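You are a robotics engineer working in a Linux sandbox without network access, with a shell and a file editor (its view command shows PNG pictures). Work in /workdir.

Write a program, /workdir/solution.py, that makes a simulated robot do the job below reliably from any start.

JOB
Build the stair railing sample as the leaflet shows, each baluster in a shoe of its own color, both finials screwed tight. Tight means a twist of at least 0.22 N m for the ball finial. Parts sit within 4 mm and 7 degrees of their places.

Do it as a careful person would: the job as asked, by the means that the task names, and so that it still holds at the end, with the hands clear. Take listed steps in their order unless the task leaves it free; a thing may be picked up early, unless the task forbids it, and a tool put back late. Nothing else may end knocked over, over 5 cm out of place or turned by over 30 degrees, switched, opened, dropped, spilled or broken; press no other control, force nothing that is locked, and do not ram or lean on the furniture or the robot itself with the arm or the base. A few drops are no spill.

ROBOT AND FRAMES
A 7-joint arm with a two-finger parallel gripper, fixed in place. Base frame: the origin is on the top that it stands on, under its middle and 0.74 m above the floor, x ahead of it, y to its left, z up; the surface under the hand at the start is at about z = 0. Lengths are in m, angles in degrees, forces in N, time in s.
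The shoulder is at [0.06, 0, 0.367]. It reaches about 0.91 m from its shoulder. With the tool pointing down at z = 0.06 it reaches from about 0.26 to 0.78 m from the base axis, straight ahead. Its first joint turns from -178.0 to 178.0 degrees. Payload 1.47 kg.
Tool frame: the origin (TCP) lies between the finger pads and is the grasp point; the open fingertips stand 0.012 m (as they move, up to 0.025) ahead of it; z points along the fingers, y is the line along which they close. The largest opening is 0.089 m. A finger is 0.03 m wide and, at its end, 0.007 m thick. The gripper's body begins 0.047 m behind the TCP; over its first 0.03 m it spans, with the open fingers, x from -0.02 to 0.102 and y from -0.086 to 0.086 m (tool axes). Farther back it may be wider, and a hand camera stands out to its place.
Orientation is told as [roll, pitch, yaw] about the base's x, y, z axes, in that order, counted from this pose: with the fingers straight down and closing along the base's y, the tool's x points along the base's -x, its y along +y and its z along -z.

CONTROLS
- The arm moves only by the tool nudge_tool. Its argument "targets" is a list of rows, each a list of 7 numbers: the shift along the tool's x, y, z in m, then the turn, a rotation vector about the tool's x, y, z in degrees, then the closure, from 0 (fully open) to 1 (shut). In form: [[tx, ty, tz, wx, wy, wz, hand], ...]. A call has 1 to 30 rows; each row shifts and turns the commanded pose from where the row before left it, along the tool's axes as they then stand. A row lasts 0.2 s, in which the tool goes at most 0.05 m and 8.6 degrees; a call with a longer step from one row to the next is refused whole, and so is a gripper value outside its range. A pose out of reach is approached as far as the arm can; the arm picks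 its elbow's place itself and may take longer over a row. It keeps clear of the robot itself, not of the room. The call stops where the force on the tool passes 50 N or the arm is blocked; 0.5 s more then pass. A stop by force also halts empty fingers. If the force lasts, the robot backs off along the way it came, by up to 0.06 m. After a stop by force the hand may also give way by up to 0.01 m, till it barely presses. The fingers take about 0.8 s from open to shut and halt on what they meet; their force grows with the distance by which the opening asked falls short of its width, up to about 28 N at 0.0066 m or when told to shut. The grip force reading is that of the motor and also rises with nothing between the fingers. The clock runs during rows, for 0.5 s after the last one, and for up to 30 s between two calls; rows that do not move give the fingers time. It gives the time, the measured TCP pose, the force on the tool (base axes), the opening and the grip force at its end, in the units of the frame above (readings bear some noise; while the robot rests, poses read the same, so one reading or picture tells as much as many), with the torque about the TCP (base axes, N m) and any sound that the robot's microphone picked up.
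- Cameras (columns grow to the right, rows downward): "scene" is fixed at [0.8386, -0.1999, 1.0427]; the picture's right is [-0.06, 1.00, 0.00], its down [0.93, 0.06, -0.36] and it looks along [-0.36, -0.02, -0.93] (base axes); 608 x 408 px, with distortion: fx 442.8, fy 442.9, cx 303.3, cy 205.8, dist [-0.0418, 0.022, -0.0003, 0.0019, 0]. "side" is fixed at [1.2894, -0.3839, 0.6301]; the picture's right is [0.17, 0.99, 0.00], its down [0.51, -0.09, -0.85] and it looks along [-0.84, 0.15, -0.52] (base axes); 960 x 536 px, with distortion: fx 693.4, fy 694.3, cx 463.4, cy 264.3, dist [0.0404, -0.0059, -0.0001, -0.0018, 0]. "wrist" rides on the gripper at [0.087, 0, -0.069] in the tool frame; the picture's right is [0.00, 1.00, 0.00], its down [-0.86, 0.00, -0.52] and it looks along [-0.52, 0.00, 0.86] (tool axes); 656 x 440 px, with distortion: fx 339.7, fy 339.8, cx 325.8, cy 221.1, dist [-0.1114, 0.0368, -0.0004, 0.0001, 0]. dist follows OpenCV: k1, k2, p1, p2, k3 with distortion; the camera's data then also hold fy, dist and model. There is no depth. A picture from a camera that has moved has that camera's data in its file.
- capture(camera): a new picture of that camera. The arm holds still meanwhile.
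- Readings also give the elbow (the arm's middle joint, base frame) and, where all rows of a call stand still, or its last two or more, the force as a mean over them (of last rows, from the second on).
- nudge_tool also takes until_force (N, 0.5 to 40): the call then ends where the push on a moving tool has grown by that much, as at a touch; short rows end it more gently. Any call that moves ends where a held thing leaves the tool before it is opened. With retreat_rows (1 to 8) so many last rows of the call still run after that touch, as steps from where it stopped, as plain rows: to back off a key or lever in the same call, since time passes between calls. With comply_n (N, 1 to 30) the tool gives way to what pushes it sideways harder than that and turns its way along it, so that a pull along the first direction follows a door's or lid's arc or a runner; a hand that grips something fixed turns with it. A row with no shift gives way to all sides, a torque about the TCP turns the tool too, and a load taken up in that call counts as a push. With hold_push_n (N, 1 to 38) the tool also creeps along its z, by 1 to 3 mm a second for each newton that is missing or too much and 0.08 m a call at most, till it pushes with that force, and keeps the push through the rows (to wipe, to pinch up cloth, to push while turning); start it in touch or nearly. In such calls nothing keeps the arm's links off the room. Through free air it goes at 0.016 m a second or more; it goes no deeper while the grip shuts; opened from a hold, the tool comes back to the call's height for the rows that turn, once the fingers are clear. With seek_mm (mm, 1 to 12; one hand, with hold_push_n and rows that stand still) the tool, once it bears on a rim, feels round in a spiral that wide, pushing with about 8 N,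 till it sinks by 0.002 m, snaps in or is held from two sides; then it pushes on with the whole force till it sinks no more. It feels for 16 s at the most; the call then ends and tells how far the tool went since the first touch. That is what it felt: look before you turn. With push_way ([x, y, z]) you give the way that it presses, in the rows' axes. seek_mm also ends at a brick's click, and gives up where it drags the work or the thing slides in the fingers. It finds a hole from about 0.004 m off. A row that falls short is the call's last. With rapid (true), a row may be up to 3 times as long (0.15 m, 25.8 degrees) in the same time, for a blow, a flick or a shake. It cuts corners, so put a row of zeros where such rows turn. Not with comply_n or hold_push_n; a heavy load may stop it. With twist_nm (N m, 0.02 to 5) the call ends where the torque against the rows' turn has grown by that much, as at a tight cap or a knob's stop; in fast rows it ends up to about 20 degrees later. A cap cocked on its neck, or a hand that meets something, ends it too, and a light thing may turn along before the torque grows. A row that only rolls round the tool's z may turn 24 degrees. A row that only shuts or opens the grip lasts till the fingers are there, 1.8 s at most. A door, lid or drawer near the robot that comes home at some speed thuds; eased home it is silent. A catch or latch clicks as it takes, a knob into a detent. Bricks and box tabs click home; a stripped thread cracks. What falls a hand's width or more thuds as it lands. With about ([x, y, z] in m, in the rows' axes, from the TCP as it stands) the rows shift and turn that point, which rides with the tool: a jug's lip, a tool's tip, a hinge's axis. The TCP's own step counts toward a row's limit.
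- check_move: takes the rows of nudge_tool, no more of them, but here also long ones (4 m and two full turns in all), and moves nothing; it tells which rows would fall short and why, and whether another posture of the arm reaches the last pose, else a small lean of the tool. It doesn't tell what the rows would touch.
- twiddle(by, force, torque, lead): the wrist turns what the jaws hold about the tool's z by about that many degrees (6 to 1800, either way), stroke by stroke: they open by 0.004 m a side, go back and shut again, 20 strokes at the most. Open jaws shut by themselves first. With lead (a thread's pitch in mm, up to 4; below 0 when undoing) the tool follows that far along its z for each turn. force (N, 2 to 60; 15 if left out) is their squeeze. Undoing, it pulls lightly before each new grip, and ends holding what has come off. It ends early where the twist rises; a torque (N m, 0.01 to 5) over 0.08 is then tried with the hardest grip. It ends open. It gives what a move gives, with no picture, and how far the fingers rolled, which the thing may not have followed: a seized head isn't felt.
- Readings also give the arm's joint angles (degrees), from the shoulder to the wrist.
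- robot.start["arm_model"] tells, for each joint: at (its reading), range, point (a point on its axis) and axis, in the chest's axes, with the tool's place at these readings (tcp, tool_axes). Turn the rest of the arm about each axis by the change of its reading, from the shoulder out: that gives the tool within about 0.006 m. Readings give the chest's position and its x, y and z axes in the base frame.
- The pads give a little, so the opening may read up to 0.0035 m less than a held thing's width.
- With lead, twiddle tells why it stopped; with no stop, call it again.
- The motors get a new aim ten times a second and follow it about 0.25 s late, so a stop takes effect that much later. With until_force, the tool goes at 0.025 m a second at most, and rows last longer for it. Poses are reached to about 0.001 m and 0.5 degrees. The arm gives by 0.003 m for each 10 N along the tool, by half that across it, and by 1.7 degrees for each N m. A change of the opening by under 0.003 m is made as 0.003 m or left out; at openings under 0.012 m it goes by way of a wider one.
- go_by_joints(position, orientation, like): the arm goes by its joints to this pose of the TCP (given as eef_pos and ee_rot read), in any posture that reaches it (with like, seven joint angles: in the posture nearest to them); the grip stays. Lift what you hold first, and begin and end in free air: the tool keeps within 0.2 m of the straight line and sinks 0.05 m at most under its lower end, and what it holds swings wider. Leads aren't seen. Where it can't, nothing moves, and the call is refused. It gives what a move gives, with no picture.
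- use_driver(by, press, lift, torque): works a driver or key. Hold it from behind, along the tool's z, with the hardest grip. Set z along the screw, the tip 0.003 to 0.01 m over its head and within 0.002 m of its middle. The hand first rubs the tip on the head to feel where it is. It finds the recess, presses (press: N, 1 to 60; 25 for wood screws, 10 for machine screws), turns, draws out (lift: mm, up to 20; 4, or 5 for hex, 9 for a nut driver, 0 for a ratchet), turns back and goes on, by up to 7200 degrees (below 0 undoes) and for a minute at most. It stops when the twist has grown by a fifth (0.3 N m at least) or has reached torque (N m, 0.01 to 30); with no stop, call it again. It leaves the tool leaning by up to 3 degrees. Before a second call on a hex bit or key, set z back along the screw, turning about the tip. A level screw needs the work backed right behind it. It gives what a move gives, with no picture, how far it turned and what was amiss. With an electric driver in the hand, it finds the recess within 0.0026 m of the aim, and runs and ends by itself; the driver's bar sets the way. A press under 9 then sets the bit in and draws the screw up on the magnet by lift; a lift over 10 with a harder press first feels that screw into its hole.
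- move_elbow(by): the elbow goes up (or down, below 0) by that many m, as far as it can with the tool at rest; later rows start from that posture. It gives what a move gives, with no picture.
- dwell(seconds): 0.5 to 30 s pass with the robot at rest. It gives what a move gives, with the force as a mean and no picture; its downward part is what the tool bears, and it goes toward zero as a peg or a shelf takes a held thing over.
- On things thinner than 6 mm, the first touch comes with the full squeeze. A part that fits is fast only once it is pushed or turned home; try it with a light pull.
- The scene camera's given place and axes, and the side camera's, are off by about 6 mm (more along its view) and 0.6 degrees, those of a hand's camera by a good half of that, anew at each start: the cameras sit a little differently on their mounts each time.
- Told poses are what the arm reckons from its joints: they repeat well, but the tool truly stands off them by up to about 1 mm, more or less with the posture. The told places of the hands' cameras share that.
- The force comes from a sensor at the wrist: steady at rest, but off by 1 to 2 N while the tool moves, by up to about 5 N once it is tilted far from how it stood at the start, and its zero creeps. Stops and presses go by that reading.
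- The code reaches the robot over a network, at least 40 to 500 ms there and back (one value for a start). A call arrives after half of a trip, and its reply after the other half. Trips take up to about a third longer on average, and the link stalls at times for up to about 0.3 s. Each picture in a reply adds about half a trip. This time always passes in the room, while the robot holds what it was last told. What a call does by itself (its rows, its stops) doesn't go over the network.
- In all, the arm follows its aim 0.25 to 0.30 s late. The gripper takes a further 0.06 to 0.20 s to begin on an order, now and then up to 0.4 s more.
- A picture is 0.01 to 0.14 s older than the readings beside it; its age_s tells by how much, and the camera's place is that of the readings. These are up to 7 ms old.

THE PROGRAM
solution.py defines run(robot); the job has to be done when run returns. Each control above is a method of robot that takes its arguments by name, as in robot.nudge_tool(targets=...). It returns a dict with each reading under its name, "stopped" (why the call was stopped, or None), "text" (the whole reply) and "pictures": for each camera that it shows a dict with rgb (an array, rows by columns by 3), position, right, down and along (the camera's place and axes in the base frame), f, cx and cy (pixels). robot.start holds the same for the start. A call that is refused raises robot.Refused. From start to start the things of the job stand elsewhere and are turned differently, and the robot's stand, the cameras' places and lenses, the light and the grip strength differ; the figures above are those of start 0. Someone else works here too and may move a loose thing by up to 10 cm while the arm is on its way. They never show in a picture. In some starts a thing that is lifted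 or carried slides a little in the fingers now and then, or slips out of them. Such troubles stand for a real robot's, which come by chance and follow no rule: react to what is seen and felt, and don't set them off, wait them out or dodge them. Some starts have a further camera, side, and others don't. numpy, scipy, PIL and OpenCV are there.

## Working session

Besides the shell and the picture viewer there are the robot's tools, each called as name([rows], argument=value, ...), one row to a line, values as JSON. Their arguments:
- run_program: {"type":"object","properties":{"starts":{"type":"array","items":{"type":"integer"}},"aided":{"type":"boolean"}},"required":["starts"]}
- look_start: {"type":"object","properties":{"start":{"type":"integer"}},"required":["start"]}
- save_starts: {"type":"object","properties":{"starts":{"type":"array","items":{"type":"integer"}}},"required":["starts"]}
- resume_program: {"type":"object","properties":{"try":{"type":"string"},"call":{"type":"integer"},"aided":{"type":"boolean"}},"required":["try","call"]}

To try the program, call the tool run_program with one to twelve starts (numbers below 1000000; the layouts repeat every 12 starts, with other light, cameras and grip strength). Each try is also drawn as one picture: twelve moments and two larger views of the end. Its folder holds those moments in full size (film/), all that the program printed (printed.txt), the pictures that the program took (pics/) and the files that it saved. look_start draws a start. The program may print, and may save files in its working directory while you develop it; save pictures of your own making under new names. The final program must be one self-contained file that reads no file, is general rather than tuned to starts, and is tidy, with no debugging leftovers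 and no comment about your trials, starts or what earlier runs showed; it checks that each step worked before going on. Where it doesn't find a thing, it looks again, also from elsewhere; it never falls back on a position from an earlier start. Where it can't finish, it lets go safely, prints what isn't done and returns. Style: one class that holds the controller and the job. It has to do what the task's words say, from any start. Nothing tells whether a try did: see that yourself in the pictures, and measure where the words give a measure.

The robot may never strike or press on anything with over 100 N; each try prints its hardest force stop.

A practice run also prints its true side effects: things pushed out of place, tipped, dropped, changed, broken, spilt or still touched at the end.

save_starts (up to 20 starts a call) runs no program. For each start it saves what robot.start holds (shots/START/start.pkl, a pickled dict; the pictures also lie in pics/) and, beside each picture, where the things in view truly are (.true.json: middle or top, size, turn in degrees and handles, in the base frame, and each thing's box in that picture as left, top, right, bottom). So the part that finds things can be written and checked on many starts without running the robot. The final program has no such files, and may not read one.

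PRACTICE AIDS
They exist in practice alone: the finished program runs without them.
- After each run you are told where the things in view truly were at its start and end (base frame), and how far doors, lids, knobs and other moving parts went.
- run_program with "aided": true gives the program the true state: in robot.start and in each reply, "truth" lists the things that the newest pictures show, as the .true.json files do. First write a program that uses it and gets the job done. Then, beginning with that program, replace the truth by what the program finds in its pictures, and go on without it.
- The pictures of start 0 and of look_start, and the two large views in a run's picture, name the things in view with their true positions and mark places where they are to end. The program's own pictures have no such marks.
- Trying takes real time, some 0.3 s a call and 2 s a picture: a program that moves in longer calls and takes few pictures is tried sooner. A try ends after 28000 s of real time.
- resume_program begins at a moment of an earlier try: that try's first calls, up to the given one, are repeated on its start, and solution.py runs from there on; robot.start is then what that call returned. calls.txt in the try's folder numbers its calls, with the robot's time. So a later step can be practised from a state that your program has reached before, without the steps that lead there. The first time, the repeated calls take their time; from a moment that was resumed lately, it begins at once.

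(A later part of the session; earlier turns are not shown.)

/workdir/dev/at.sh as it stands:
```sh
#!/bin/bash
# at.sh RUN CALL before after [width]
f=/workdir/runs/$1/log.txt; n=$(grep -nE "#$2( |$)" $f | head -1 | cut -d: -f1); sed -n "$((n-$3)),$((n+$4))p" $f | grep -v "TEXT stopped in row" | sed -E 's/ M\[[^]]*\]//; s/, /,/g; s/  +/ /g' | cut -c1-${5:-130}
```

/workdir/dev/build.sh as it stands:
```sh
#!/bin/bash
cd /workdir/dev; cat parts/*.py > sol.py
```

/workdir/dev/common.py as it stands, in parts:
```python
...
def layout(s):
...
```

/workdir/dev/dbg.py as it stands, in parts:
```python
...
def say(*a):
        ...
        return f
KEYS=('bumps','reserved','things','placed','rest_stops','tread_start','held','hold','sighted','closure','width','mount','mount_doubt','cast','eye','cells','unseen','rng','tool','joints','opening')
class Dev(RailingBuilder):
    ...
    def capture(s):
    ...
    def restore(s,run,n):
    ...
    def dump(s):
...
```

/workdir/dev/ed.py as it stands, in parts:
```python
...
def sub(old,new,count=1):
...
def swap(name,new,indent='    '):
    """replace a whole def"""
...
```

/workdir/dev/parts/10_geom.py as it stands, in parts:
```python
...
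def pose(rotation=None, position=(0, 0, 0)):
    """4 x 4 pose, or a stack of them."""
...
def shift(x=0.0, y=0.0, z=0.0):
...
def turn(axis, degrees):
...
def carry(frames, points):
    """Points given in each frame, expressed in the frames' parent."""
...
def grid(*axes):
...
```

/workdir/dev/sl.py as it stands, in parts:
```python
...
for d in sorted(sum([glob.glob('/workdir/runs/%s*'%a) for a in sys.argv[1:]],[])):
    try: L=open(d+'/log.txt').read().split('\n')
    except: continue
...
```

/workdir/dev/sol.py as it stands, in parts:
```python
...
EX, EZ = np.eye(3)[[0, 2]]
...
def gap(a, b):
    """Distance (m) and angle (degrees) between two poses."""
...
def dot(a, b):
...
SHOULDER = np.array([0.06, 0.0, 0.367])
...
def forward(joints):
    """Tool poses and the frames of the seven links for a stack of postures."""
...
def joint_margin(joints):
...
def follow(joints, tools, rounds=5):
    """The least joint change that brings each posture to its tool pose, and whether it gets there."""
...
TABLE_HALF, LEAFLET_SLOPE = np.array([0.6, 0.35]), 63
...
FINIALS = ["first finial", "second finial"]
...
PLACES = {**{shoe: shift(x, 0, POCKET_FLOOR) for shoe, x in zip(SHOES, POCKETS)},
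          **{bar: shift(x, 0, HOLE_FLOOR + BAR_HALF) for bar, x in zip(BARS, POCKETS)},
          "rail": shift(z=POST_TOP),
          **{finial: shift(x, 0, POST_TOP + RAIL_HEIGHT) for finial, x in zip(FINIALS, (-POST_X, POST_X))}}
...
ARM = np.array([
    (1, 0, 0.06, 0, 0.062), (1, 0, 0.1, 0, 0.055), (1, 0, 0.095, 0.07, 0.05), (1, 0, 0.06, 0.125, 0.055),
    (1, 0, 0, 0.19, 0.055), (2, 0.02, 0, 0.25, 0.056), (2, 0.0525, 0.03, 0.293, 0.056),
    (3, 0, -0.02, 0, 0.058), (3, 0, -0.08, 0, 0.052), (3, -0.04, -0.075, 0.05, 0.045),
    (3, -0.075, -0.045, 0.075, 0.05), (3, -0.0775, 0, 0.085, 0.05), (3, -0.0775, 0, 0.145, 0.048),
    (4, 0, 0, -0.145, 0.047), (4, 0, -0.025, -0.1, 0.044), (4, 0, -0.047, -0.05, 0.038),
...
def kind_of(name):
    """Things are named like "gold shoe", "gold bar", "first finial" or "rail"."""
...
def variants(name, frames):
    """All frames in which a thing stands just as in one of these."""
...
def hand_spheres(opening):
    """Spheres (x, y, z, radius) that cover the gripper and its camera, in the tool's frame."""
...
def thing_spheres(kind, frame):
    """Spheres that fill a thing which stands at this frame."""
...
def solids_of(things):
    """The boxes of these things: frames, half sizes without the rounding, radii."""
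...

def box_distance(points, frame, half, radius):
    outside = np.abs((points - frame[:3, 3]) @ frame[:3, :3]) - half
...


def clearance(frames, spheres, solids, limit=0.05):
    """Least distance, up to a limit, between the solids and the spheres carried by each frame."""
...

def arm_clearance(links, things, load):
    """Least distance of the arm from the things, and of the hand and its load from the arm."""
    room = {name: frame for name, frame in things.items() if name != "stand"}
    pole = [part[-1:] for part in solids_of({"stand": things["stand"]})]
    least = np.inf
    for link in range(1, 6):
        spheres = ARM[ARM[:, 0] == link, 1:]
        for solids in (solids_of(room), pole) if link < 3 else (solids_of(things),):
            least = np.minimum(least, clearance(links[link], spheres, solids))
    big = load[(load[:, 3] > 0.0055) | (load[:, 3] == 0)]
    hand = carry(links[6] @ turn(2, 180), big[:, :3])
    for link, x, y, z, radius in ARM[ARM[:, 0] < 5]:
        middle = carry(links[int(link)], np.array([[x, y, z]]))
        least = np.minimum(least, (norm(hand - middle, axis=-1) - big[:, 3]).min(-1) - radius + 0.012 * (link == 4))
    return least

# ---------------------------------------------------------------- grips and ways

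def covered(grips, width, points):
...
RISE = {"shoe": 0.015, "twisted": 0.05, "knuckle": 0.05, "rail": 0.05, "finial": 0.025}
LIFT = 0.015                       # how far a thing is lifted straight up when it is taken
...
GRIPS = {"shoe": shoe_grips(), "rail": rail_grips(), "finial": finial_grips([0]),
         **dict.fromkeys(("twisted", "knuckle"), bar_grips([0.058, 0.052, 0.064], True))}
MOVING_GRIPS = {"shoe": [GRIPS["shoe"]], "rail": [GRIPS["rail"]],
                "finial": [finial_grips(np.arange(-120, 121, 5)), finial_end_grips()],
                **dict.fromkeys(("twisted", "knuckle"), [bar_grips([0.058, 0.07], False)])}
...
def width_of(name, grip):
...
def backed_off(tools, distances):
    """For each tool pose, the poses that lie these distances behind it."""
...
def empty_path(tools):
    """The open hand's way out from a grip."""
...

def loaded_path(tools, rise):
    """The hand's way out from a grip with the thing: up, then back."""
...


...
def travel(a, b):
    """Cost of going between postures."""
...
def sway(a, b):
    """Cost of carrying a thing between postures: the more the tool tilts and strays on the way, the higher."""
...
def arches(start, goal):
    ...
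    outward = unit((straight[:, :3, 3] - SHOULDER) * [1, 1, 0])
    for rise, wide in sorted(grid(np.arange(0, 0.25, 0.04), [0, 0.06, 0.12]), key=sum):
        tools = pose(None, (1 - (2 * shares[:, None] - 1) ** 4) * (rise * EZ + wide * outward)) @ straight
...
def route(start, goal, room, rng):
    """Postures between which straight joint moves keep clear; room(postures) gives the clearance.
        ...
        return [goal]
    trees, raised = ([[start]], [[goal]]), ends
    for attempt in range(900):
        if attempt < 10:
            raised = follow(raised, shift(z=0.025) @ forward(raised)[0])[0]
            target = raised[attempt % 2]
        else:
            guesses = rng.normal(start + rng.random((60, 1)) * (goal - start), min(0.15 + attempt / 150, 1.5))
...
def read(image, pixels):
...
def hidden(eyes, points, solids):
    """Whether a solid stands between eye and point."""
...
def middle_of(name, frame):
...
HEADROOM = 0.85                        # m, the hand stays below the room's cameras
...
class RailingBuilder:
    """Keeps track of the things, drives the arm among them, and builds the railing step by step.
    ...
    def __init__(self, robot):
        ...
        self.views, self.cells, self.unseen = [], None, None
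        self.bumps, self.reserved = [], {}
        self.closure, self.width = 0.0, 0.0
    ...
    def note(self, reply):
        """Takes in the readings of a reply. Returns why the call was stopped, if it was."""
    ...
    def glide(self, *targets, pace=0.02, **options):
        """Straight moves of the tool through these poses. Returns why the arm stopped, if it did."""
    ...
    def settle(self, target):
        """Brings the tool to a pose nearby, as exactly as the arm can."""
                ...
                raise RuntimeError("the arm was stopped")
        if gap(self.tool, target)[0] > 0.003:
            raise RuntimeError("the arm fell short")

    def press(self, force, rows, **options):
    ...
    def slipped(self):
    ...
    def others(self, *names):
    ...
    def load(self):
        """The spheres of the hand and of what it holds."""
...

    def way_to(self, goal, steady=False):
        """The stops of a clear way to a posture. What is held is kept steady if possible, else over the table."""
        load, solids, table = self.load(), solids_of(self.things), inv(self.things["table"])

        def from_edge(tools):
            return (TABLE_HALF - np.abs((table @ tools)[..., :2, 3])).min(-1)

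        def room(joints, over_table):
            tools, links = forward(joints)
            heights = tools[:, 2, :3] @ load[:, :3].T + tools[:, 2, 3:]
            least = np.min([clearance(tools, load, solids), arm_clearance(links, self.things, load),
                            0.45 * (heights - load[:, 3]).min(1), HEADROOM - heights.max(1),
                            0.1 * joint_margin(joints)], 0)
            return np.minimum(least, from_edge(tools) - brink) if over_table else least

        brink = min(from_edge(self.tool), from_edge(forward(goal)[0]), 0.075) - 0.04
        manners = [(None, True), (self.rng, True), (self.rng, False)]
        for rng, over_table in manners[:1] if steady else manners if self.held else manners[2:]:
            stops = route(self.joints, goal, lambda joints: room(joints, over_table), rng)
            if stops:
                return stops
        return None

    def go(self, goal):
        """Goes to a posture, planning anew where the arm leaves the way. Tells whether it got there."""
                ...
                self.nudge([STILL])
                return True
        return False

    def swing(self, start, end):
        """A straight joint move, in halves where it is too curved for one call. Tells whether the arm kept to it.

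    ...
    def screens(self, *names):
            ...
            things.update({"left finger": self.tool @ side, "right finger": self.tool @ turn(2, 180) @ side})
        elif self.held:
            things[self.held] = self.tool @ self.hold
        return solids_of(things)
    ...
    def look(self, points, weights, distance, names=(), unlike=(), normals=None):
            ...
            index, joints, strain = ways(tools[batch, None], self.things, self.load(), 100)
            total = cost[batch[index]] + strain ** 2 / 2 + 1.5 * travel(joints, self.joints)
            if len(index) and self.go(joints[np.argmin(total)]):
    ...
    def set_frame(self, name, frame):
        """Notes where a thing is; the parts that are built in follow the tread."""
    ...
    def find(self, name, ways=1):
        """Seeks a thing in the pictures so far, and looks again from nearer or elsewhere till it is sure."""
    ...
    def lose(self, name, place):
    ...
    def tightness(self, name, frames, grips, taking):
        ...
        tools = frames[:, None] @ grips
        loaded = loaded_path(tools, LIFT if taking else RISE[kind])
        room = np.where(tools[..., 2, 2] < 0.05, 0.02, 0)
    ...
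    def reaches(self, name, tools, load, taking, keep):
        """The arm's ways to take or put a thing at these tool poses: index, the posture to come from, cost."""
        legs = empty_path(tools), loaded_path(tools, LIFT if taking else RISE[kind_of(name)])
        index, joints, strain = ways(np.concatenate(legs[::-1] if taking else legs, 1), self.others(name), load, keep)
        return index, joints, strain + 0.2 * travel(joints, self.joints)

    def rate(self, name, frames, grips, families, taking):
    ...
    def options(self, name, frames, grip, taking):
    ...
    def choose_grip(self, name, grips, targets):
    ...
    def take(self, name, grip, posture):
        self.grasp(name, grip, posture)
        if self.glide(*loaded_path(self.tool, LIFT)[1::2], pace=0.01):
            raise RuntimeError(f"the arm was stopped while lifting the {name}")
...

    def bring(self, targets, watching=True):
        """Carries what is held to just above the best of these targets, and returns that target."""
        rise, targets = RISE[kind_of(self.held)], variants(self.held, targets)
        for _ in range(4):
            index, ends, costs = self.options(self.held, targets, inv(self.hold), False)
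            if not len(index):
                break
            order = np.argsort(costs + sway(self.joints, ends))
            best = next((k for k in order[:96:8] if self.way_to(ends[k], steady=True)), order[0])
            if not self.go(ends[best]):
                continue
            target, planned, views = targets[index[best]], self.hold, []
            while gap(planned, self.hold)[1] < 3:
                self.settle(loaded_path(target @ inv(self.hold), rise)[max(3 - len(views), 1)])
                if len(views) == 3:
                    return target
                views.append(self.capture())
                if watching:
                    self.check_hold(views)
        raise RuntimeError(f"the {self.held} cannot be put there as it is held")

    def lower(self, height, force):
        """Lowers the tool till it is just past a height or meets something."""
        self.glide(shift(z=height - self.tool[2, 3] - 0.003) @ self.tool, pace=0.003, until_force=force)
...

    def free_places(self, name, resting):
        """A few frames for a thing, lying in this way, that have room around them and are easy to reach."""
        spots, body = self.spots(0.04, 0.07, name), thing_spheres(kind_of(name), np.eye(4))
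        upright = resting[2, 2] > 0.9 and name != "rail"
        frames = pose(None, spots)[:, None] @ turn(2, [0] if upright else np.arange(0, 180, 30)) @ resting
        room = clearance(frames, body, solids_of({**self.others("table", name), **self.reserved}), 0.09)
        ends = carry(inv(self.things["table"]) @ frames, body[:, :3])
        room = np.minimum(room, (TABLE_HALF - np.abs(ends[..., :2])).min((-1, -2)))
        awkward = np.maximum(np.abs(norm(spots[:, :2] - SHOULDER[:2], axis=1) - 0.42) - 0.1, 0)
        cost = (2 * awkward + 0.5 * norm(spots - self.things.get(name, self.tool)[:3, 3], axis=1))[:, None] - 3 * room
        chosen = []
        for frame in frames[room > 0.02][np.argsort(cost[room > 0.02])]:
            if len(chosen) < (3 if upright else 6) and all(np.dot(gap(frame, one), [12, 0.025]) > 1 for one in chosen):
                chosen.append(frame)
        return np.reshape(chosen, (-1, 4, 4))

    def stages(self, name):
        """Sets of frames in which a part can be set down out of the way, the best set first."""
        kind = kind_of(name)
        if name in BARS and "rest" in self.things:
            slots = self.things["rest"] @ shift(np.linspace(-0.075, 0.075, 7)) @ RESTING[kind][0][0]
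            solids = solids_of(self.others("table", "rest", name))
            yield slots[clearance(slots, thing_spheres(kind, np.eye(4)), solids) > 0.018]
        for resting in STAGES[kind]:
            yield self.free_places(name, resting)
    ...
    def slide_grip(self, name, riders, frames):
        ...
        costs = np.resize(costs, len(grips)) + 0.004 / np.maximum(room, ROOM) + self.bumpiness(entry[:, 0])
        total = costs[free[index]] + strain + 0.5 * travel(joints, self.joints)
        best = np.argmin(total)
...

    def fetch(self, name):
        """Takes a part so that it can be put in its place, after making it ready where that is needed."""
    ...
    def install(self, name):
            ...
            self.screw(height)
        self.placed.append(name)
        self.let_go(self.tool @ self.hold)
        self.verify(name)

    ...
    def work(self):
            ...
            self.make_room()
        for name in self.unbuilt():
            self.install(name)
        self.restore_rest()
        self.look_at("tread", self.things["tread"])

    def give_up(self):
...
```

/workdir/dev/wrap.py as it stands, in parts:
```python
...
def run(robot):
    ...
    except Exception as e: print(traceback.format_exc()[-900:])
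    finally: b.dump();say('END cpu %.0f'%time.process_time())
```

```bash
cd /workdir/dev; bash at.sh 028_start35 105 16 3 200; echo; bash at.sh 028_start35 163 8 0 260; echo;  bash at.sh 028_start35 427 6 8 200
```

```text
 #94 go_ t165 p[0.2257,0.0823,0.1176] r[-5.1,-38.0,145.9] F[-1.9,-1.2,1.3] op0.0459 
 #95 go_by_joints REFUSED it found no way there; nothing moved {'position': [0.235,0.076,0.09],'orientation': [-0.0,-40.0,116.98],'like': [-93.258,-74.554,99.671,160.977,86.735,111.631,-10.786]} from 
 #96 go_by_joints REFUSED it found no way there; nothing moved {'position': [0.229,0.081,0.104],'orientation': [-2.618,-39.153,131.395],'like': [-88.958,-69.25,96.361,159.478,79.009,106.549,-16.98]} f
 #97 nud t168 p[0.2297,0.0805,0.1037] r[-2.8,-38.9,131.6] F[-2.0,-1.3,1.0] op0.0459 
 #98 go_by_joints REFUSED it found no way there; nothing moved {'position': [0.235,0.076,0.09],'orientation': [-0.0,-40.0,116.98],'like': [-93.258,-74.554,99.671,160.977,86.735,111.631,-10.786]} from 
 #99 nud t169 p[0.2293,0.0806,0.1026] r[-2.6,-39.4,130.8] F[-2.7,-1.2,0.9] op0.0459 
 TEXT out of reach,approached as far as the arm can: row 1 (row 1: the arm would meet the robot's body; short by 0.004 m and 4.0 degrees)
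 #100 nud t170 p[0.2294,0.0806,0.1027] r[-2.6,-39.4,130.8] F[-2.5,-1.3,0.8] op0.0459 
 #101 nud t171 p[0.2294,0.0806,0.1027] r[-2.6,-39.4,130.8] F[-2.5,-1.2,0.8] op0.0459 
 TEXT out of reach,approached as far as the arm can: row 1 (row 1: the arm would meet the robot's body; short by 0.008 m and 4.0 degrees)
 pic 18
* seen gold shoe 1.73 0.99 [ 1.3 -0.9 0. 0. 0. 1.8]
 #103 nud t172 p[0.2294,0.0806,0.1027] r[-2.6,-39.4,130.8] F[-2.6,-1.1,0.8] op0.0459 
 TEXT out of reach,approached as far as the arm can: row 1 (row 1: the arm would meet the robot's body; short by 0.014 m and 3.0 degrees)
 #104 nud t173 p[0.2294,0.0806,0.1027] r[-2.6,-39.4,130.8] F[-2.5,-1.1,0.8] op0.0459 
 TEXT out of reach,approached as far as the arm can: row 1 (row 1: the arm would meet the robot's body; short by 0.013 m and 3.0 degrees)
 #105 nud t174 p[0.2294,0.0806,0.1027] r[-2.6,-39.4,130.8] F[-2.6,-1.2,0.8] op0.0459 
 TEXT out of reach,approached as far as the arm can: row 1 (row 1: the arm would meet the robot's body; short by 0.011 m and 2.0 degrees)
TROUBLE the arm fell short #105
 #106 nud t176 p[0.2294,0.0806,0.1027] r[-2.6,-39.4,130.8] F[-2.5,-1.1,0.8] op0.0459 

 #155 go_by_joints REFUSED it found no way there; nothing moved {'position': [0.247,0.092,0.13],'orientation': [-2.802,-36.864,122.937],'like': [-80.406,-44.496,84.435,163.252,71.122,85.333,-0.833]} from [-64.3,-19.3,66.2,165.4,56.9,63.2,9.2]
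 #156 go_by_joints REFUSED it found no way there; nothing moved {'position': [0.249,0.092,0.134],'orientation': [-3.247,-36.603,123.556],'like': [-77.28,-36.922,80.626,163.764,67.191,78.699,1.675]} from [-64.3,-19.3,66.2,165.4,56.9,63.2,9.2]
 #157 nud t212 p[0.2489,0.0924,0.1344] r[-3.4,-36.9,123.5] F[-1.7,-0.9,1.3] op0.0459 
 #158 go_by_joints REFUSED it found no way there; nothing moved {'position': [0.247,0.092,0.13],'orientation': [-2.802,-36.864,122.937],'like': [-80.406,-44.496,84.435,163.252,71.122,85.333,-0.833]} from [-65.0,-18.3,66.6,165.3,56.7,62.6,9.4]
 #159 nud t214 p[0.2472,0.092,0.1306] r[-2.8,-36.7,123.2] F[-1.9,-0.8,1.4] op0.0459 
 #160 go_by_joints REFUSED it found no way there; nothing moved {'position': [0.234,0.076,0.09],'orientation': [-0.0,-40.0,117.11],'like': [-92.913,-74.792,99.669,161.204,86.844,111.865,-10.867]} from [-65.6,-17.1,67.7,165.5,56.4,61.0,9.8]
 #161 go_by_joints REFUSED it found no way there; nothing moved {'position': [0.242,0.088,0.114],'orientation': [-1.504,-38.054,120.732],'like': [-86.66,-59.644,92.052,162.228,78.983,98.599,-5.85]} from [-65.6,-17.1,67.7,165.5,56.4,61.0,9.8]
 #162 go_by_joints REFUSED it found no way there; nothing moved {'position': [0.245,0.091,0.123],'orientation': [-2.205,-37.351,122.004],'like': [-83.533,-52.07,88.243,162.74,75.052,91.966,-3.342]} from [-65.6,-17.1,67.7,165.5,56.4,61.0,9.8]
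 #163 nud t215 p[0.245,0.0911,0.1236] r[-2.3,-37.6,121.9] F[-1.7,-1.0,1.4] op0.0459 

 #424 nud t427 p[0.4046,0.0501,0.069] r[0.4,-41.5,-179.9] F[-1.5,-0.9,0.1] op0.0301 
 #425 nud t428 p[0.4048,0.0504,0.0691] r[0.0,-41.9,179.9] F[-1.8,-1.0,-0.3] op0.0301 
 #426 nud t429 p[0.4048,0.0504,0.0688] r[0.6,-42.2,179.5] F[-2.2,-1.0,-0.3] op0.0301 
 pic 38
 TRUEHOLD gold shoe [-3.7 0.6 3.6] tilt 2 est 0 yaw 180.00 est -90
* hold 8.19 [ -4.1 0.4 7.5 -0.3 208.1 0.8]
TROUBLE the gold shoe cannot be put there as it is held #427
 #428 nud t431 p[0.4048,0.0504,0.0689] r[0.6,-42.2,179.5] F[-2.2,-1.0,-0.3] op0.0301 
INSTALL gold shoe call 428 cpu 91
TROUBLE the gold shoe cannot be put there as it is held #428
 #429 nud t433 p[0.4048,0.0504,0.0689] r[0.6,-42.2,179.5] F[-2.1,-1.0,-0.3] op0.0301 
 #430 nud t436 p[0.3993,0.0439,0.1733] r[8.4,-36.2,156.0] F[-2.0,-0.9,0.2] op0.0000 stopped in row 9: the held thing left the tool; the commanded pose is now the measured one
 TEXT heard: thud | stopped in row 9: the held thing left the tool; the commanded pose is now the measured one
 #431 nud t442 p[0.3986,0.0452,0.0482] r[8.4,-36.2,156.0] F[-2.1,-0.8,0.5] op0.0000 {'until_force': 4} stopped in row 27: the force on the tool changed by as much as was asked; the commanded pose now 
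```

```bash
cd /workdir/dev; cat > k19.py <<'E'
from w import *
import glob,re
good,bad=[],[]
for d in sorted(glob.glob('/workdir/runs/02*_*')):
    try: t=open(d+'/log.txt').read()
    except: continue
    for m in re.finditer(r"REFUSED.*'like': (\[[^]]*\]).* from (\[.*\])",t):
        a,b=eval(m[1]),eval(m[2]);good.append(b)
        if np.abs(np.subtract(a,b)).max()<35: bad.append(a)
    L=getlog(d.split('/')[-1]);good+=[np.degrees(list.__getitem__(L,i)['joints']) for i in range(len(L))]
    try: good+=pickle.load(open(d+'/qs.pkl','rb'))
    except: pass
good,bad=np.radians(good),np.radians(np.unique(np.round(bad),axis=0));pickle.dump((good,bad),open('gb.pkl','wb'))
print(len(good),len(bad))
E
python3 k19.py; cat > k20.py <<'E'
from w import *
good,bad=pickle.load(open('gb.pkl','rb'))
def feats(Q):
    T,L=forward(Q);H=hand_spheres(.04);H=H[H[:,3]>.0055]
    S={l:(carry(L[l],ARM[ARM[:,0]==l,1:4]),ARM[ARM[:,0]==l,4]) for l in range(1,6)};S[6]=(carry(T,H[:,:3]),H[:,3]);F={}
    for a in range(1,7):
        for b in range(a+2,7): F['%d-%d'%(a,b)]=(norm(S[a][0][:,:,None]-S[b][0][:,None],axis=-1)-S[a][1][:,None]-S[b][1]).min((1,2))
        for i,box in enumerate(zip(*solids_of({'stand':np.eye(4)}))): F['%d-s%d'%(a,i)]=(box_distance(S[a][0],*box)-S[a][1]).min(1)
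    return F
G,B=feats(good),feats(bad);ex=np.zeros(len(bad),bool)
for k in G:
    m=np.sort(G[k])[[0,3,20]];n=[(B[k]<x).sum() for x in m];ex|=B[k]<m[1]
    if n[2]>3: print(k,(m*1000).round(),*n)
print(ex.sum());U=np.degrees(bad[~ex]).round().astype(int);seen=[]
for u,i in zip(U,np.flatnonzero(~ex)):
    if all(abs(u-s).max()>25 for s in seen): seen.append(u);print(u,[(k,int(B[k][i]*1000)) for k in B if B[k][i]<.045 and np.median(G[k])>.06])
E
python3 k20.py
```

```text
3026 76
1-4 [-6. -4.  0.] 47 53 62
1-5 [-17.  -8.  21.] 0 0 6
1-6 [-21.  24.  40.] 0 0 5
1-s0 [182. 191. 200.] 2 3 5
2-4 [92. 95. 99.] 0 0 4
2-s2 [126. 128. 132.] 1 2 4
4-s2 [33. 41. 77.] 0 1 5
56
[-147   14   78  146  -70   19 -109] []
[-147   14   78  146  -69   18  -42] []
[-143  -10   79  151  -82   -8  -51] []
[-89 -76  87 159  81 113 -18] [('1-4', 0)]
[-80 -33  80 162  65  75  -5] [('1-4', -3)]
[ -73   66   84  160  112  -67 -123] [('1-4', -2), ('1-5', 24), ('1-6', 35), ('3-5', 30)]
[ -14   82 -159  160   26  112 -156] [('6-s2', 29)]
[-11  87 121 110  54 123 124] []
[   1   80 -137  133  -93  -23   43] []
[  21   99 -162  142   29  141   12] []
[  78  -15  -79  138 -110   21   62] []
```

```bash
cd /workdir/dev; cat > k21.py <<'E'
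from w import *
good,bad=pickle.load(open('gb.pkl','rb'))
def D(Q):
    T,L=forward(Q);A=ARM[ARM[:,0]==1];a=carry(L[1],A[:,1:4]);B=ARM[ARM[:,0]==4];b=carry(L[4],B[:,1:4])
    return norm(a[:,:,None]-b[:,None],axis=-1)-A[:,4,None]-B[:,4]
g,b=D(good)*1000,D(bad)*1000
print(np.sort(g,0)[2].round());print((b<np.sort(g,0)[2]).sum(0))
m=g.min((1,2));print(np.histogram(m,[-10,-5,-3,-1,1,3,5,10,20])[0],np.histogram(b.min((1,2)),[-30,-10,-5,-3,-1,1,3,5,10,20])[0])
Q=np.radians([[1,86,-116,154,64,98,126],[-27,-23,7,155,3,48,-36],[-85,-75,64,155,60,87,99],[-34,42,98,133,133,-64,12],[38,-31,-8,161,-6,50,74],[24,-52,-55,157,-45,67,33],[66,87,-118,158,64,98,61]]);print((D(Q).min((1,2))*1000).round())
im=np.full((400,740,3),255,np.uint8)
for Q,c in((good,(0,160,0)),(bad,(0,0,255))):
    for q in np.degrees(Q): cv2.circle(im,(int(370+2*q[2]),int((175-q[3])*10)),2,c,-1)
Q=np.zeros((360*80,7));Q[:,2:4]=np.radians(grid(np.arange(-180,180),np.arange(135,175,.5)));d=D(Q).min((1,2))
for q in np.degrees(Q[abs(d)<.0005]): im[int((175-q[3])*10)-1,int(370+2*q[2])]=0
cv2.imwrite('/workdir/out/a.png',im)
E
python3 k21.py
```

```text
[[ 51.  32.  15.  25.]
 [ 36.  17.  -1.   8.]
 [ -4.  -0.  11.  46.]
 [ 10.  30.  63. 101.]
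 [ 76. 101. 137. 176.]]
[[ 0 27 34 35]
 [ 1 53 55 60]
 [ 2 60 49 55]
 [ 0 51 50 54]
 [ 0  3  3  3]]
[ 1  3  7 19 62 53 35 13] [33 17  3  5  2  0  0  0  0]
[111. 107.  41. 109.  97. 105. 103.]
```

View /workdir/out/a.png

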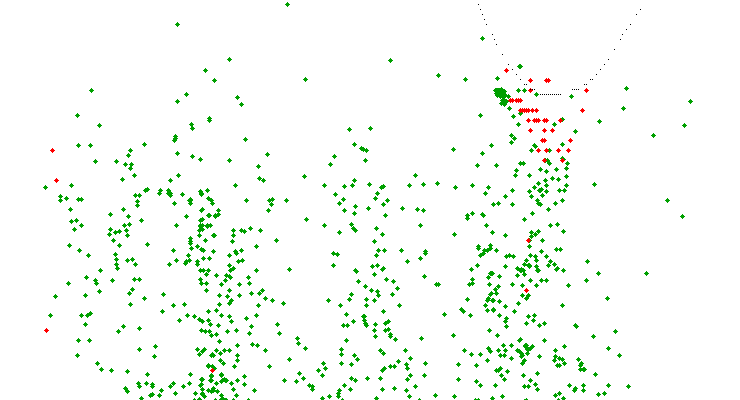

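```bash
cd /workdir/dev; cat > /tmp/e.py <<'E'
import sys;sys.path.insert(0,'/workdir/dev')
from ed import *
swap('arm_clearance','''
def arm_clearance(links, things, load):
    """Least distance of the arm from the things, from itself, and from the hand with its load."""
    room = {name: frame for name, frame in things.items() if name != "stand"}
    pole = [part[-1:] for part in solids_of({"stand": things["stand"]})]
    spheres = [ARM[ARM[:, 0] == link, 1:] for link in range(6)]
    spheres.append(load[(load[:, 3] > 0.0055) | (load[:, 3] == 0)] * [-1, -1, 1, 1])
    least = np.inf
    for link in range(1, 6):
        for solids in (solids_of(room), pole) if link < 3 else (solids_of(things),):
            least = np.minimum(least, clearance(links[link], spheres[link], solids))
    middles = [carry(link, one[:, :3]) for link, one in zip(links, spheres)]
    for inner, outer in ((1, 4), (1, 5), (1, 6), (2, 6), (3, 6), (4, 6)):
        for middle, radius in zip(np.moveaxis(middles[inner], -2, 0), spheres[inner][:, 3] - 0.012 * (inner == 4)):
            span = middles[outer] - middle[..., None, :]
            least = np.minimum(least, (np.sqrt(dot(span, span)) - spheres[outer][:, 3]).min(-1) - radius)
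    return least
''','')
sub('self.bumps, self.reserved = [], {}','self.bumps, self.balks, self.reserved = [], [], {}')
sub('''        if gap(self.tool, target)[0] > 0.003:
''','''        if gap(self.tool, target)[0] > 0.003:
            self.balks.append(self.joints)
''')
sub('''                return True
        return False

    def swing''','''                return True
        self.balks.append(goal)
        return False

    def swing''')
sub('''        return index, joints, strain + 0.2 * travel(joints, self.joints)
''','''        return index, joints, strain + self.effort(joints, 0.2)
''')
sub('strain ** 2 / 2 + 1.5 * travel(joints, self.joints)','strain ** 2 / 2 + self.effort(joints, 1.5)')
sub('strain + 0.5 * travel(joints, self.joints)','strain + self.effort(joints, 0.5)')
sub('''    def way_to(self''','''    def effort(self, joints, weight):
        """A cost for postures that are far away, or like those that the arm has balked at."""
        return weight * travel(joints, self.joints) + sum(2 * (travel(joints, balk) < 0.7) for balk in self.balks)

    def way_to(self''')
sub('''            if self.held:
                self.glide(shift(z=-self.tool''','''            if self.held and not self.slipped():
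                self.glide(shift(z=-self.tool''')
sub('''        self.placed.append(name)
''','''        self.placed.append(name)
        self.bumps, self.balks = [], []
''')
E
python3 /tmp/e.py; sh build.sh; sed -i "s/^KEYS=('bumps',/KEYS=('balks','bumps',/" dbg.py; grep INSTALL ../runs/025_start24/log.txt | tail -2
cat > ../solution.py <<'E'
import sys;sys.path.insert(0,'/workdir/dev')
from dbg import *
import traceback
def run(robot):
    b=Dev(robot);n0=max(k for k in pickle.load(open('/workdir/runs/025_start24/snaps.pkl','rb')) if k<CALL+1);b.restore('025_start24',n0)
    def track(n,p0):
        out=[]
        for k in range(12):
            r=b.robot.capture(camera='scene');T=[t for t in r['truth'] if 'finial' in t['name']]
            if not T: out.append('?');continue
            o=[f for m,f in b.things.items() if m in FINIALS and m!=n]
            T=[t for t in T if not o or norm(np.array(t['centre'])-middle_of(n,o[0])[:3,3])>.02]
            if not T: out.append('?');continue
            out.append('%.1f:%.0f,%.0f/%d'%(r.get('time_s',0)%100,*(1000*(np.array(T[0]['centre'])-p0))[:2],T[0]['tilt']))
            b.robot.dwell(seconds=.5)
        say('TRACK',*out)
    try:
        tests=[(.012,0),(.03,0),(.012,45),(.012,80),(.06,0),(.03,45),(.12,0),(.2,0),(.2,0),(.12,0)]
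        for n in FINIALS:
          try:
            while tests:
                b.fetch(n);h,tilt=tests.pop(0)
                P=carry(b.things['tread'],np.array([[.28,.1,0]]))[0];b.bring(shift(*P)[None])
                F=b.tool@b.hold;C=middle_of(n,F);G=shift(z=h-F[2,3])@b.tool
                A=pose(G[:3,:3],G[:3,3])
                if tilt: G=G@turn(1,-min(tilt,55))
                b.glide(G);d=b.things['table'][:3,1];b.glide(shift(*(-.03*d))@G);p0=(G@b.hold)[:3,3]
                st=(G[:3,:3].T@d*.016).tolist()
                b.note(b.robot.nudge_tool(targets=[st+[0,0,0,1]]+[st+[0,0,0,.3]]*4));b.closure=.3;b.held=None
                say('DROP',h,tilt);track(n,p0);b.glide(empty_path(b.tool)[-1]);b.lose(n,p0);b.find(n,3)
          except RuntimeError as e: say('ERR',e)
    except Exception as e: print(traceback.format_exc()[-900:])
    finally: b.dump();say('END cpu %.0f'%time.process_time())
E
c=$(grep "INSTALL first" ../runs/025_start24/log.txt | awk '{print $5}'); sed -i "s/CALL+1/$c+1/" ../solution.py
```

```text
INSTALL first finial call 506 cpu 127
INSTALL second finial call 644 cpu 148
```

resume_program(try="025_start24", call=506, aided=true)

```text
start 24: the program ran to its end; ended at 1166 s after 175 calls; force stops 0; side effects: finial is still touched; picture: runs/029_start24/film.png
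truly, at the start (base frame, m): black baluster shoe middle [0.394, 0.029, 0.01], turned -143.0 degrees; black twisted baluster middle [0.573, -0.509, 0.018], turned 144.0 degrees; gold baluster shoe middle [0.244, -0.059, 0.01], turned 163.0 degrees; gold knuckle baluster middle [0.615, -0.54, 0.018], turned 144.0 degrees; silver baluster shoe middle [0.315, 0.054, 0.01], turned -40.0 degrees; silver twisted baluster middle [0.658, -0.57, 0.018], turned 144.0 degrees; copper baluster shoe middle [0.381, -0.059, 0.01], turned -144.0 degrees; copper knuckle baluster middle [0.531, -0.479, 0.018], turned 144.0 degrees; oak handrail middle [0.572, -0.232, 0.014], turned -52.0 degrees; ball finial middle [0.403, -0.16, 0.018], turned 27.0 degrees; ball finial middle [0.14, -0.349, 0.018], turned -165.0 degrees; stair tread middle [0.356, -0.272, 0.098], turned 131.0 degrees
truly, at the end (base frame, m): black baluster shoe middle [0.412, -0.336, 0.037], turned -139.0 degrees; black twisted baluster middle [0.411, -0.337, 0.088], turned -49.0 degrees; gold baluster shoe middle [0.375, -0.294, 0.037], turned -140.0 degrees; gold knuckle baluster middle [0.375, -0.294, 0.088], turned -50.0 degrees; silver baluster shoe middle [0.339, -0.251, 0.037], turned -50.0 degrees; silver twisted baluster middle [0.339, -0.251, 0.088], turned -49.0 degrees; copper baluster shoe middle [0.302, -0.209, 0.037], turned -139.0 degrees; copper knuckle baluster middle [0.302, -0.208, 0.088], turned 131.0 degrees; oak handrail middle [0.357, -0.272, 0.17], turned -49.0 degrees; ball finial middle [0.372, -0.054, 0.017], turned 85.0 degrees; ball finial middle [0.077, -0.419, 0.098], turned 75.0 degrees; stair tread middle [0.356, -0.272, 0.098], turned 131.0 degrees; railing leaflet middle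 [0.34, -0.64, 0.133], turned 133.0 degrees
```

```bash
cd /workdir/runs; grep -E "^DROP|^TRACK|^ERR" 029*/log.txt | cut -c1-220
```

```text
ERR the first finial cannot be put there as it is held
ERR the second finial cannot be put there as it is held
```

```bash
cd /workdir; python3 - <<'E'
s=open('solution.py').read()
s=s.replace("P=carry(b.things['tread'],np.array([[.28,.1,0]]))[0];b.bring(shift(*P)[None])","P=carry(b.things['tread'],np.array([[.08,.2,0]]))[0];b.bring(shift(*P)[None],False)")
open('solution.py','w').write(s)
E
grep -E "^\* (grip|hold)|TRUEHOLD" runs/029_start24/log.txt | head -12 | cut -c1-100
```

```text
* grip first finial 7.94 -85.00
  TRUEHOLD first finial [-1.1  0.6 -0.2] tilt 88 est 88 yaw 33.00 est -62
* gripped [ 0.6  0.4 -0.4  4.9 -3.5  6.4] [-0.1  0.5 -0.2 -0.1 16.3  1.4]
  TRUEHOLD first finial [-1.1  0.5  0.4] tilt 88 est 88 yaw 33.00 est -62
* hold 0.44 [-0.3 -0.3  0.2 -0.   1.   0.5]
  TRUEHOLD first finial [-0.5 -0.4  0.1] tilt 88 est 88 yaw 83.00 est 0
* hold 0.64 [-0.5 -0.2  0.4  0.   3.  -0.2]
  TRUEHOLD first finial [-0.8 -0.1 -0.3] tilt 88 est 88 yaw 84.00 est 0
* hold 0.49 [-0.2 -0.4  0.2  0.1  3.1 -0.4]
  TRUEHOLD first finial [-0.7 -0.4  0.3] tilt 88 est 88 yaw 84.00 est 0
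* hold 0.47 [-0.2 -0.4  0.1  0.1  0.5 -0.3]
* grip first finial 9.19 70.00
```

resume_program(try="025_start24", call=506, aided=true)

```text
start 24: the program ran to its end; ended at 2445 s after 1087 calls; force stops 0; side effects: none; picture: runs/030_start24/film.png
truly, at the start (base frame, m): black baluster shoe middle [0.394, 0.029, 0.01], turned -143.0 degrees; black twisted baluster middle [0.573, -0.509, 0.018], turned 144.0 degrees; gold baluster shoe middle [0.244, -0.059, 0.01], turned 163.0 degrees; gold knuckle baluster middle [0.615, -0.54, 0.018], turned 144.0 degrees; silver baluster shoe middle [0.315, 0.054, 0.01], turned -40.0 degrees; silver twisted baluster middle [0.658, -0.57, 0.018], turned 144.0 degrees; copper baluster shoe middle [0.381, -0.059, 0.01], turned -144.0 degrees; copper knuckle baluster middle [0.531, -0.479, 0.018], turned 144.0 degrees; oak handrail middle [0.572, -0.232, 0.014], turned -52.0 degrees; ball finial middle [0.403, -0.16, 0.018], turned 27.0 degrees; ball finial middle [0.14, -0.349, 0.018], turned -165.0 degrees; stair tread middle [0.356, -0.272, 0.098], turned 131.0 degrees
truly, at the end (base frame, m): black baluster shoe middle [0.412, -0.336, 0.037], turned -139.0 degrees; black twisted baluster middle [0.411, -0.337, 0.088], turned -49.0 degrees; gold baluster shoe middle [0.375, -0.294, 0.037], turned -140.0 degrees; gold knuckle baluster middle [0.375, -0.294, 0.088], turned -50.0 degrees; silver baluster shoe middle [0.339, -0.251, 0.037], turned -50.0 degrees; silver twisted baluster middle [0.339, -0.251, 0.088], turned -49.0 degrees; copper baluster shoe middle [0.302, -0.209, 0.037], turned -139.0 degrees; copper knuckle baluster middle [0.302, -0.208, 0.088], turned 131.0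 degrees; oak handrail middle [0.356, -0.273, 0.17], turned -49.0 degrees; ball finial middle [0.174, -0.29, 0.017], turned 64.0 degrees; ball finial middle [0.208, -0.68, 0.017], turned -15.0 degrees; stair tread middle [0.356, -0.272, 0.098], turned 131.0 degrees; railing leaflet middle [0.34, -0.64, 0.133], turned 133.0 degrees; baluster rest middle [0.564, -0.53, 0.006], turned -142.0 degrees
```

```bash
cd /workdir/runs; grep -E "^DROP|^TRACK|^ERR" 030*/log.txt | sed 's/0\.0://g' | cut -c1-220
```

```text
ERR the first finial cannot be put there as it is held
DROP 0.03 0
TRACK 346,230/88 346,230/88 346,230/88 346,230/88 346,230/88 346,230/88 346,230/88 346,230/88 346,230/88 346,230/88 346,230/88 346,230/88
DROP 0.01 45
TRACK 324,236/88 324,236/88 324,236/88 324,236/88 324,236/88 324,236/88 324,236/88 324,236/88 324,236/88 324,236/88 324,236/88 324,236/88
DROP 0.01 80
TRACK 371,236/88 371,236/88 371,236/88 371,236/88 371,236/88 371,236/88 371,236/88 371,236/88 371,236/88 371,236/88 371,236/88 371,236/88
DROP 0.06 0
TRACK 346,229/88 346,229/88 346,229/88 346,229/88 346,229/88 346,229/88 346,229/88 346,229/88 346,229/88 346,229/88 346,229/88 346,229/88
DROP 0.03 45
TRACK 330,214/88 330,214/88 330,214/88 330,214/88 330,214/88 330,214/88 330,214/88 330,214/88 330,214/88 330,214/88 330,214/88 330,214/88
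DROP 0.12 0
TRACK 346,230/88 346,230/88 346,230/88 346,230/88 346,230/88 346,230/88 346,230/88 346,230/88 346,230/88 346,230/88 346,230/88 346,230/88
DROP 0.20 0
TRACK 346,230/88 346,230/88 346,230/88 346,230/88 346,230/88 346,230/88 346,230/88 346,230/88 346,230/88 346,230/88 346,230/88 346,230/88
DROP 0.20 0
TRACK -107,157/88 -108,158/88 -108,158/88 -108,158/88 -108,158/88 -108,158/88 -108,158/88 -108,158/88 -108,158/88 -108,158/88 -108,158/88 -108,158/88
DROP 0.12 0
TRACK 20,52/88 20,52/88 20,52/88 20,52/88 20,52/88 20,52/88 20,52/88 20,52/88 20,52/88 20,52/88 20,52/88 20,52/88
```

```bash
cd /workdir/runs; awk '/^DROP/{printf "\n%s ",$0;f=1} f&&/close second/{printf "%s ",$0;f=0;g=1} g&&/TRUEHOLD/{printf "tilt %s",$(NF-6);g=0}' 030*/log.txt | cut -c1-120; echo; grep -B1 "^DROP" 030*/log.txt | head -1 | cut -c1-80
```

```text
DROP 0.03 0 * close second finial 1.49 [ 131.1 -357.7    0. ] tilt 0
DROP 0.01 45 * close second finial 1.52 [ 180.  -342.5    0. ] tilt 0
DROP 0.01 80 * close second finial 1.68 [  81.8 -280.8   17. ] tilt 88
DROP 0.06 0 * close second finial 1.68 [ 190.4 -182.6   17. ] tilt 89
DROP 0.03 45 * close second finial 1.72 [ 167.3 -331.4   17. ] tilt 88
DROP 0.12 0 * close second finial 1.56 [ -46.2 -118.7   17. ] tilt 86
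DROP 0.20 0 * close second finial 1.60 [ 522.  -122.6   17. ] tilt 88
DROP 0.20 0 * close second finial 1.47 [  39.3 -206.9   17. ] tilt 88
DROP 0.12 0 * close second finial 1.60 [ 196.  -300.6   17. ] 

  #712 nud t1203 p[0.1162, -0.3743, 0.0625] r[0.2, 0.4, -59.5] F[0.3, -0.2, 0.0]
```

```bash
cd /workdir/dev; cat > /tmp/e.py <<'E'
import sys;sys.path.insert(0,'/workdir/dev')
from ed import *
swap('loaded_path','''
def loaded_path(name, tools, taking):
    """The hand's way out from a grip with the thing: up, then back. A finial is kept low, since it would roll far."""
    raised = shift(z=LIFT if taking else RISE[kind_of(name)]) @ tools
    return np.concatenate([backed_off(tools, [0]), backed_off(raised, [0] if name in FINIALS else [0, 0.03, 0.06])], -3)
''','')
sub('loaded = loaded_path(tools, LIFT if taking else RISE[kind])','loaded = loaded_path(name, tools, taking)')
sub('loaded_path(tools, LIFT if taking else RISE[kind_of(name)])','loaded_path(name, tools, taking)')
sub('loaded_path(self.tool, LIFT)[1::2]','loaded_path(name, self.tool, True)[1::2]')
swap('bring','''
    def bring(self, targets, watching=True):
        """Carries what is held to just above the best of these targets, and returns that target."""
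        name, targets = self.held, variants(self.held, targets)
        for _ in range(4):
            index, ends, costs = self.options(name, targets, inv(self.hold), False)
            if not len(index):
                break
            order = np.argsort(costs + sway(self.joints, ends))
            best = next((k for k in order[:96:8] if self.way_to(ends[k], steady=True)), order[0])
            if not self.go(ends[best]):
                continue
            target, planned, views = targets[index[best]], self.hold, []
            while gap(planned, self.hold)[1] < 3:
                stops = loaded_path(name, target @ inv(self.hold), False)[:0:-1]
                self.settle(stops[min(len(views), len(stops) - 1)])
                if len(views) == len(stops):
                    return target
                views.append(self.capture())
                if watching:
                    self.check_hold(views)
        raise RuntimeError(f"the {name} cannot be put there as it is held")
''')
swap('way_to','''
    def way_to(self, goal, steady=False):
        """The stops of a clear way to a posture. What is held is kept steady if possible, else over the table."""
        load, table = self.load(), self.things["table"]
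        solids = solids_of({**self.things, "table": shift(z=-0.01) @ table})
        brink = min(from_edge(table, np.array([self.tool, forward(goal)[0]])[:, :3, 3]).min(), 0.075) - 0.04

        def room(joints, rng, over_table):
            tools, links = forward(joints)
            heights = tools[:, 2, :3] @ load[:, :3].T + tools[:, 2, 3:]
            gaps = [clearance(tools, load, solids), arm_clearance(links, self.things, load),
                    HEADROOM - heights.max(1), 0.1 * joint_margin(joints)]
            gaps += [0.45 * (heights - load[:, 3]).min(1)] if rng or self.held not in FINIALS else []
            gaps += [from_edge(table, tools[:, :3, 3]) - brink] if over_table else []
            return np.min(gaps, 0)

        manners = [(None, True), (self.rng, True), (self.rng, False)]
        for manner in manners[:1] if steady else manners if self.held else manners[2:]:
            stops = route(self.joints, goal, lambda joints: room(joints, *manner), manner[0])
            if stops:
                return stops
        return None
''')
sub('''def box_distance(''','''def from_edge(table, points):
    """How far each point lies inside the table's edges."""
    return (TABLE_HALF - np.abs(carry(inv(table), points)[..., :2])).min(-1)


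def box_distance(''')
swap('free_places','''
    def free_places(self, name, resting):
        """A few frames for a thing, lying in this way, that have room around them and are easy to reach.

        For a finial they lie near its post, far from the table's edges, and on this side of the tread.
        """
        spots, body, table = self.spots(0.03, 0.07, name), thing_spheres(kind_of(name), np.eye(4)), self.things["table"]
        upright, start = resting[2, 2] > 0.9 and name != "rail", self.things.get(name, self.tool)[:3, 3]
        frames = pose(None, spots)[:, None] @ turn(2, [0] if upright else np.arange(0, 180, 30)) @ resting
        solids = solids_of({**self.others("table", name), **self.reserved})
        room = np.minimum(clearance(frames, body, solids, 0.04 if name in FINIALS else 0.09),
                          from_edge(table, carry(frames, body[:, :3])).min(-1))
        cost = 2 * np.maximum(np.abs(norm(spots[:, :2] - SHOULDER[:2], axis=1) - 0.42) - 0.1, 0)
        cost += 0.5 * norm(spots - start, axis=1)
        if name in FINIALS:
            tread = self.things["tread"]
            cost += 2 * norm(spots[:, :2] - (tread @ PLACES[name])[:2, 3], axis=1) - from_edge(table, spots)
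            cost += hidden(start, spots + 0.01 * EZ, solids_of({"tread": tread}))
        cost, chosen = cost[:, None] - 3 * room * (3 if name in FINIALS else 1), []
        for frame in frames[room > 0.02][np.argsort(cost[room > 0.02])]:
            if len(chosen) < (3 if upright else 6) and all(np.dot(gap(frame, one), [12, 0.025]) > 1 for one in chosen):
                chosen.append(frame)
        return np.reshape(chosen, (-1, 4, 4))
''')
sub('sorted(grid(np.arange(0, 0.25, 0.04), [0, 0.06, 0.12]), key=sum)','sorted(grid([0, 0.015, 0.04, 0.08, 0.12, 0.18, 0.24], [0, 0.06, 0.12]), key=sum)')
sub('''        if attempt < 10:
            raised = follow(raised, shift(z=0.025) @ forward(raised)[0])[0]
            target = raised[attempt % 2]
''','''        if attempt < len(escapes):
            target = escapes[attempt]
''')
sub('''    trees, raised = ([[start]], [[goal]]), ends
''','''    trees, steps, tools = ([[start]], [[goal]]), np.arange(1, 6)[:, None] * 0.025, forward(ends)[0]
    tools = np.concatenate([shift(z=steps) @ tools, tools @ shift(z=-steps)]).reshape(-1, 4, 4)
    escapes = follow(np.resize(ends, (len(tools), 7)), tools, 8)[0]
''')
sub('''        for name in self.unbuilt():
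            self.install(name)
''','''        for name in self.unbuilt():
            if name == FINIALS[0] and not self.held:
                self.pair_finials()
            self.install(name)
''')
sub('''    def fetch(self, name):''','''    def pair_finials(self):
        """The finials are alike, so the one that is nearer to the first post goes there."""
        post = self.things["tread"] @ PLACES[FINIALS[0]]
        frames = sorted((self.things[name] for name in FINIALS), key=lambda frame: gap(post, frame)[0])
        self.things.update(zip(FINIALS, frames))

    def fetch(self, name):''')
E
python3 /tmp/e.py; sh build.sh
cat > k22.py <<'E'
from w import *
import sol,time,sys,types
for lay in map(int,sys.argv[1:]):
    b=RailingBuilder(types.SimpleNamespace(start=load(lay)));W=world_from_truth(layout(lay),1);W['first finial'],W['second finial']=W.pop('left finial'),W.pop('right finial');b.things=W
    if lay==10: W['tread']=shift(.127,-.195)@turn(2,30)
    b.placed=list(PLACES)[:9];b.set_frame('tread',W['tread']);b.pair_finials();o=[]
    for n in FINIALS:
        for grips,T in [(MOVING_GRIPS['finial'][0],next(b.stages(n))),(GRIPS['finial'],b.things['tread']@PLACES[n])]:
            c,g,q=b.choose_grip(n,grips,T)
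            if c>40: o.append('NOGRIP');break
            F=b.things.pop(n);b.held,b.hold,b.opening=n,inv(g),width_of(n,g);b.tool=loaded_path(n,F@g,True)[-1];b.joints=follow(q[None],b.tool[None],8)[0][0]
            V=variants(n,T);ix,ps,cs=b.options(n,V,g,False);od=np.argsort(cs+sway(b.joints,ps));j=next((k for k in od[:96:8] if b.way_to(ps[k],True)),None);s=j is not None;j=j if s else od[0];st=b.way_to(ps[j])
            Q=np.vstack([np.linspace(x,y,8) for x,y in zip([b.joints]+st,st)]);P=forward(Q)[0]@b.hold@shift(z=.0235)
            o.append('c%.0f%s L%.2f z%.2f e%.2f'%(c,'' if s else ' RRT',norm(np.diff(P[:,:3,3],axis=0),axis=1).sum(),P[:,2,3].max()-.0235,from_edge(W['table'],P[:,:3,3]).min()))
            b.things[n]=V[ix[j]];b.held=None;b.joints=st[-1]
        b.things[n]=b.things['tread']@PLACES[n]
    print(lay,' | '.join(o),flush=True)
E
OMP_NUM_THREADS=1 python3 k22.py 0 1 2 3 4 5 > /tmp/a & OMP_NUM_THREADS=1 python3 k22.py 6 7 8 9 10 11 >/tmp/b; wait; cat /tmp/a /tmp/b
```

```text
0 NOGRIP | c10 L0.15 z0.03 e0.21 | c10 L0.36 z0.27 e0.28
1 c10 RRT L0.41 z0.13 e0.24 | c6 L0.36 z0.27 e0.28 | c9 L0.13 z0.03 e0.10 | c7 L0.33 z0.24 e0.17
2 c10 L0.31 z0.03 e0.30 | c6 L0.46 z0.33 e0.28 | NOGRIP
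3 c12 L0.17 z0.03 e0.30 | c6 RRT L1.26 z0.66 e0.12 | c11 RRT L0.45 z0.11 e0.22 | c6 L0.35 z0.27 e0.28
4 c9 L0.17 z0.10 e0.27 | c6 L0.37 z0.24 e0.28 | c10 L0.16 z0.03 e0.19 | c8 L0.29 z0.24 e0.28
5 NOGRIP | NOGRIP
6 c9 L0.18 z0.03 e0.13 | c6 L0.42 z0.24 e0.14 | c9 L0.12 z0.03 e0.07 | c7 L0.34 z0.24 e0.17
7 c9 L0.22 z0.03 e0.25 | c6 L0.39 z0.27 e0.28 | c9 L0.18 z0.03 e0.11 | c8 L0.33 z0.24 e0.18
8 c10 L0.14 z0.03 e0.23 | c6 RRT L1.06 z0.54 e0.11 | NOGRIP
9 NOGRIP | NOGRIP
10 NOGRIP | c9 L0.06 z0.03 e0.22 | c9 L0.31 z0.24 e0.19
11 c9 L0.24 z0.06 e0.16 | c6 L0.37 z0.24 e0.16 | c9 L0.16 z0.03 e0.08 | c6 L0.33 z0.24 e0.17
```

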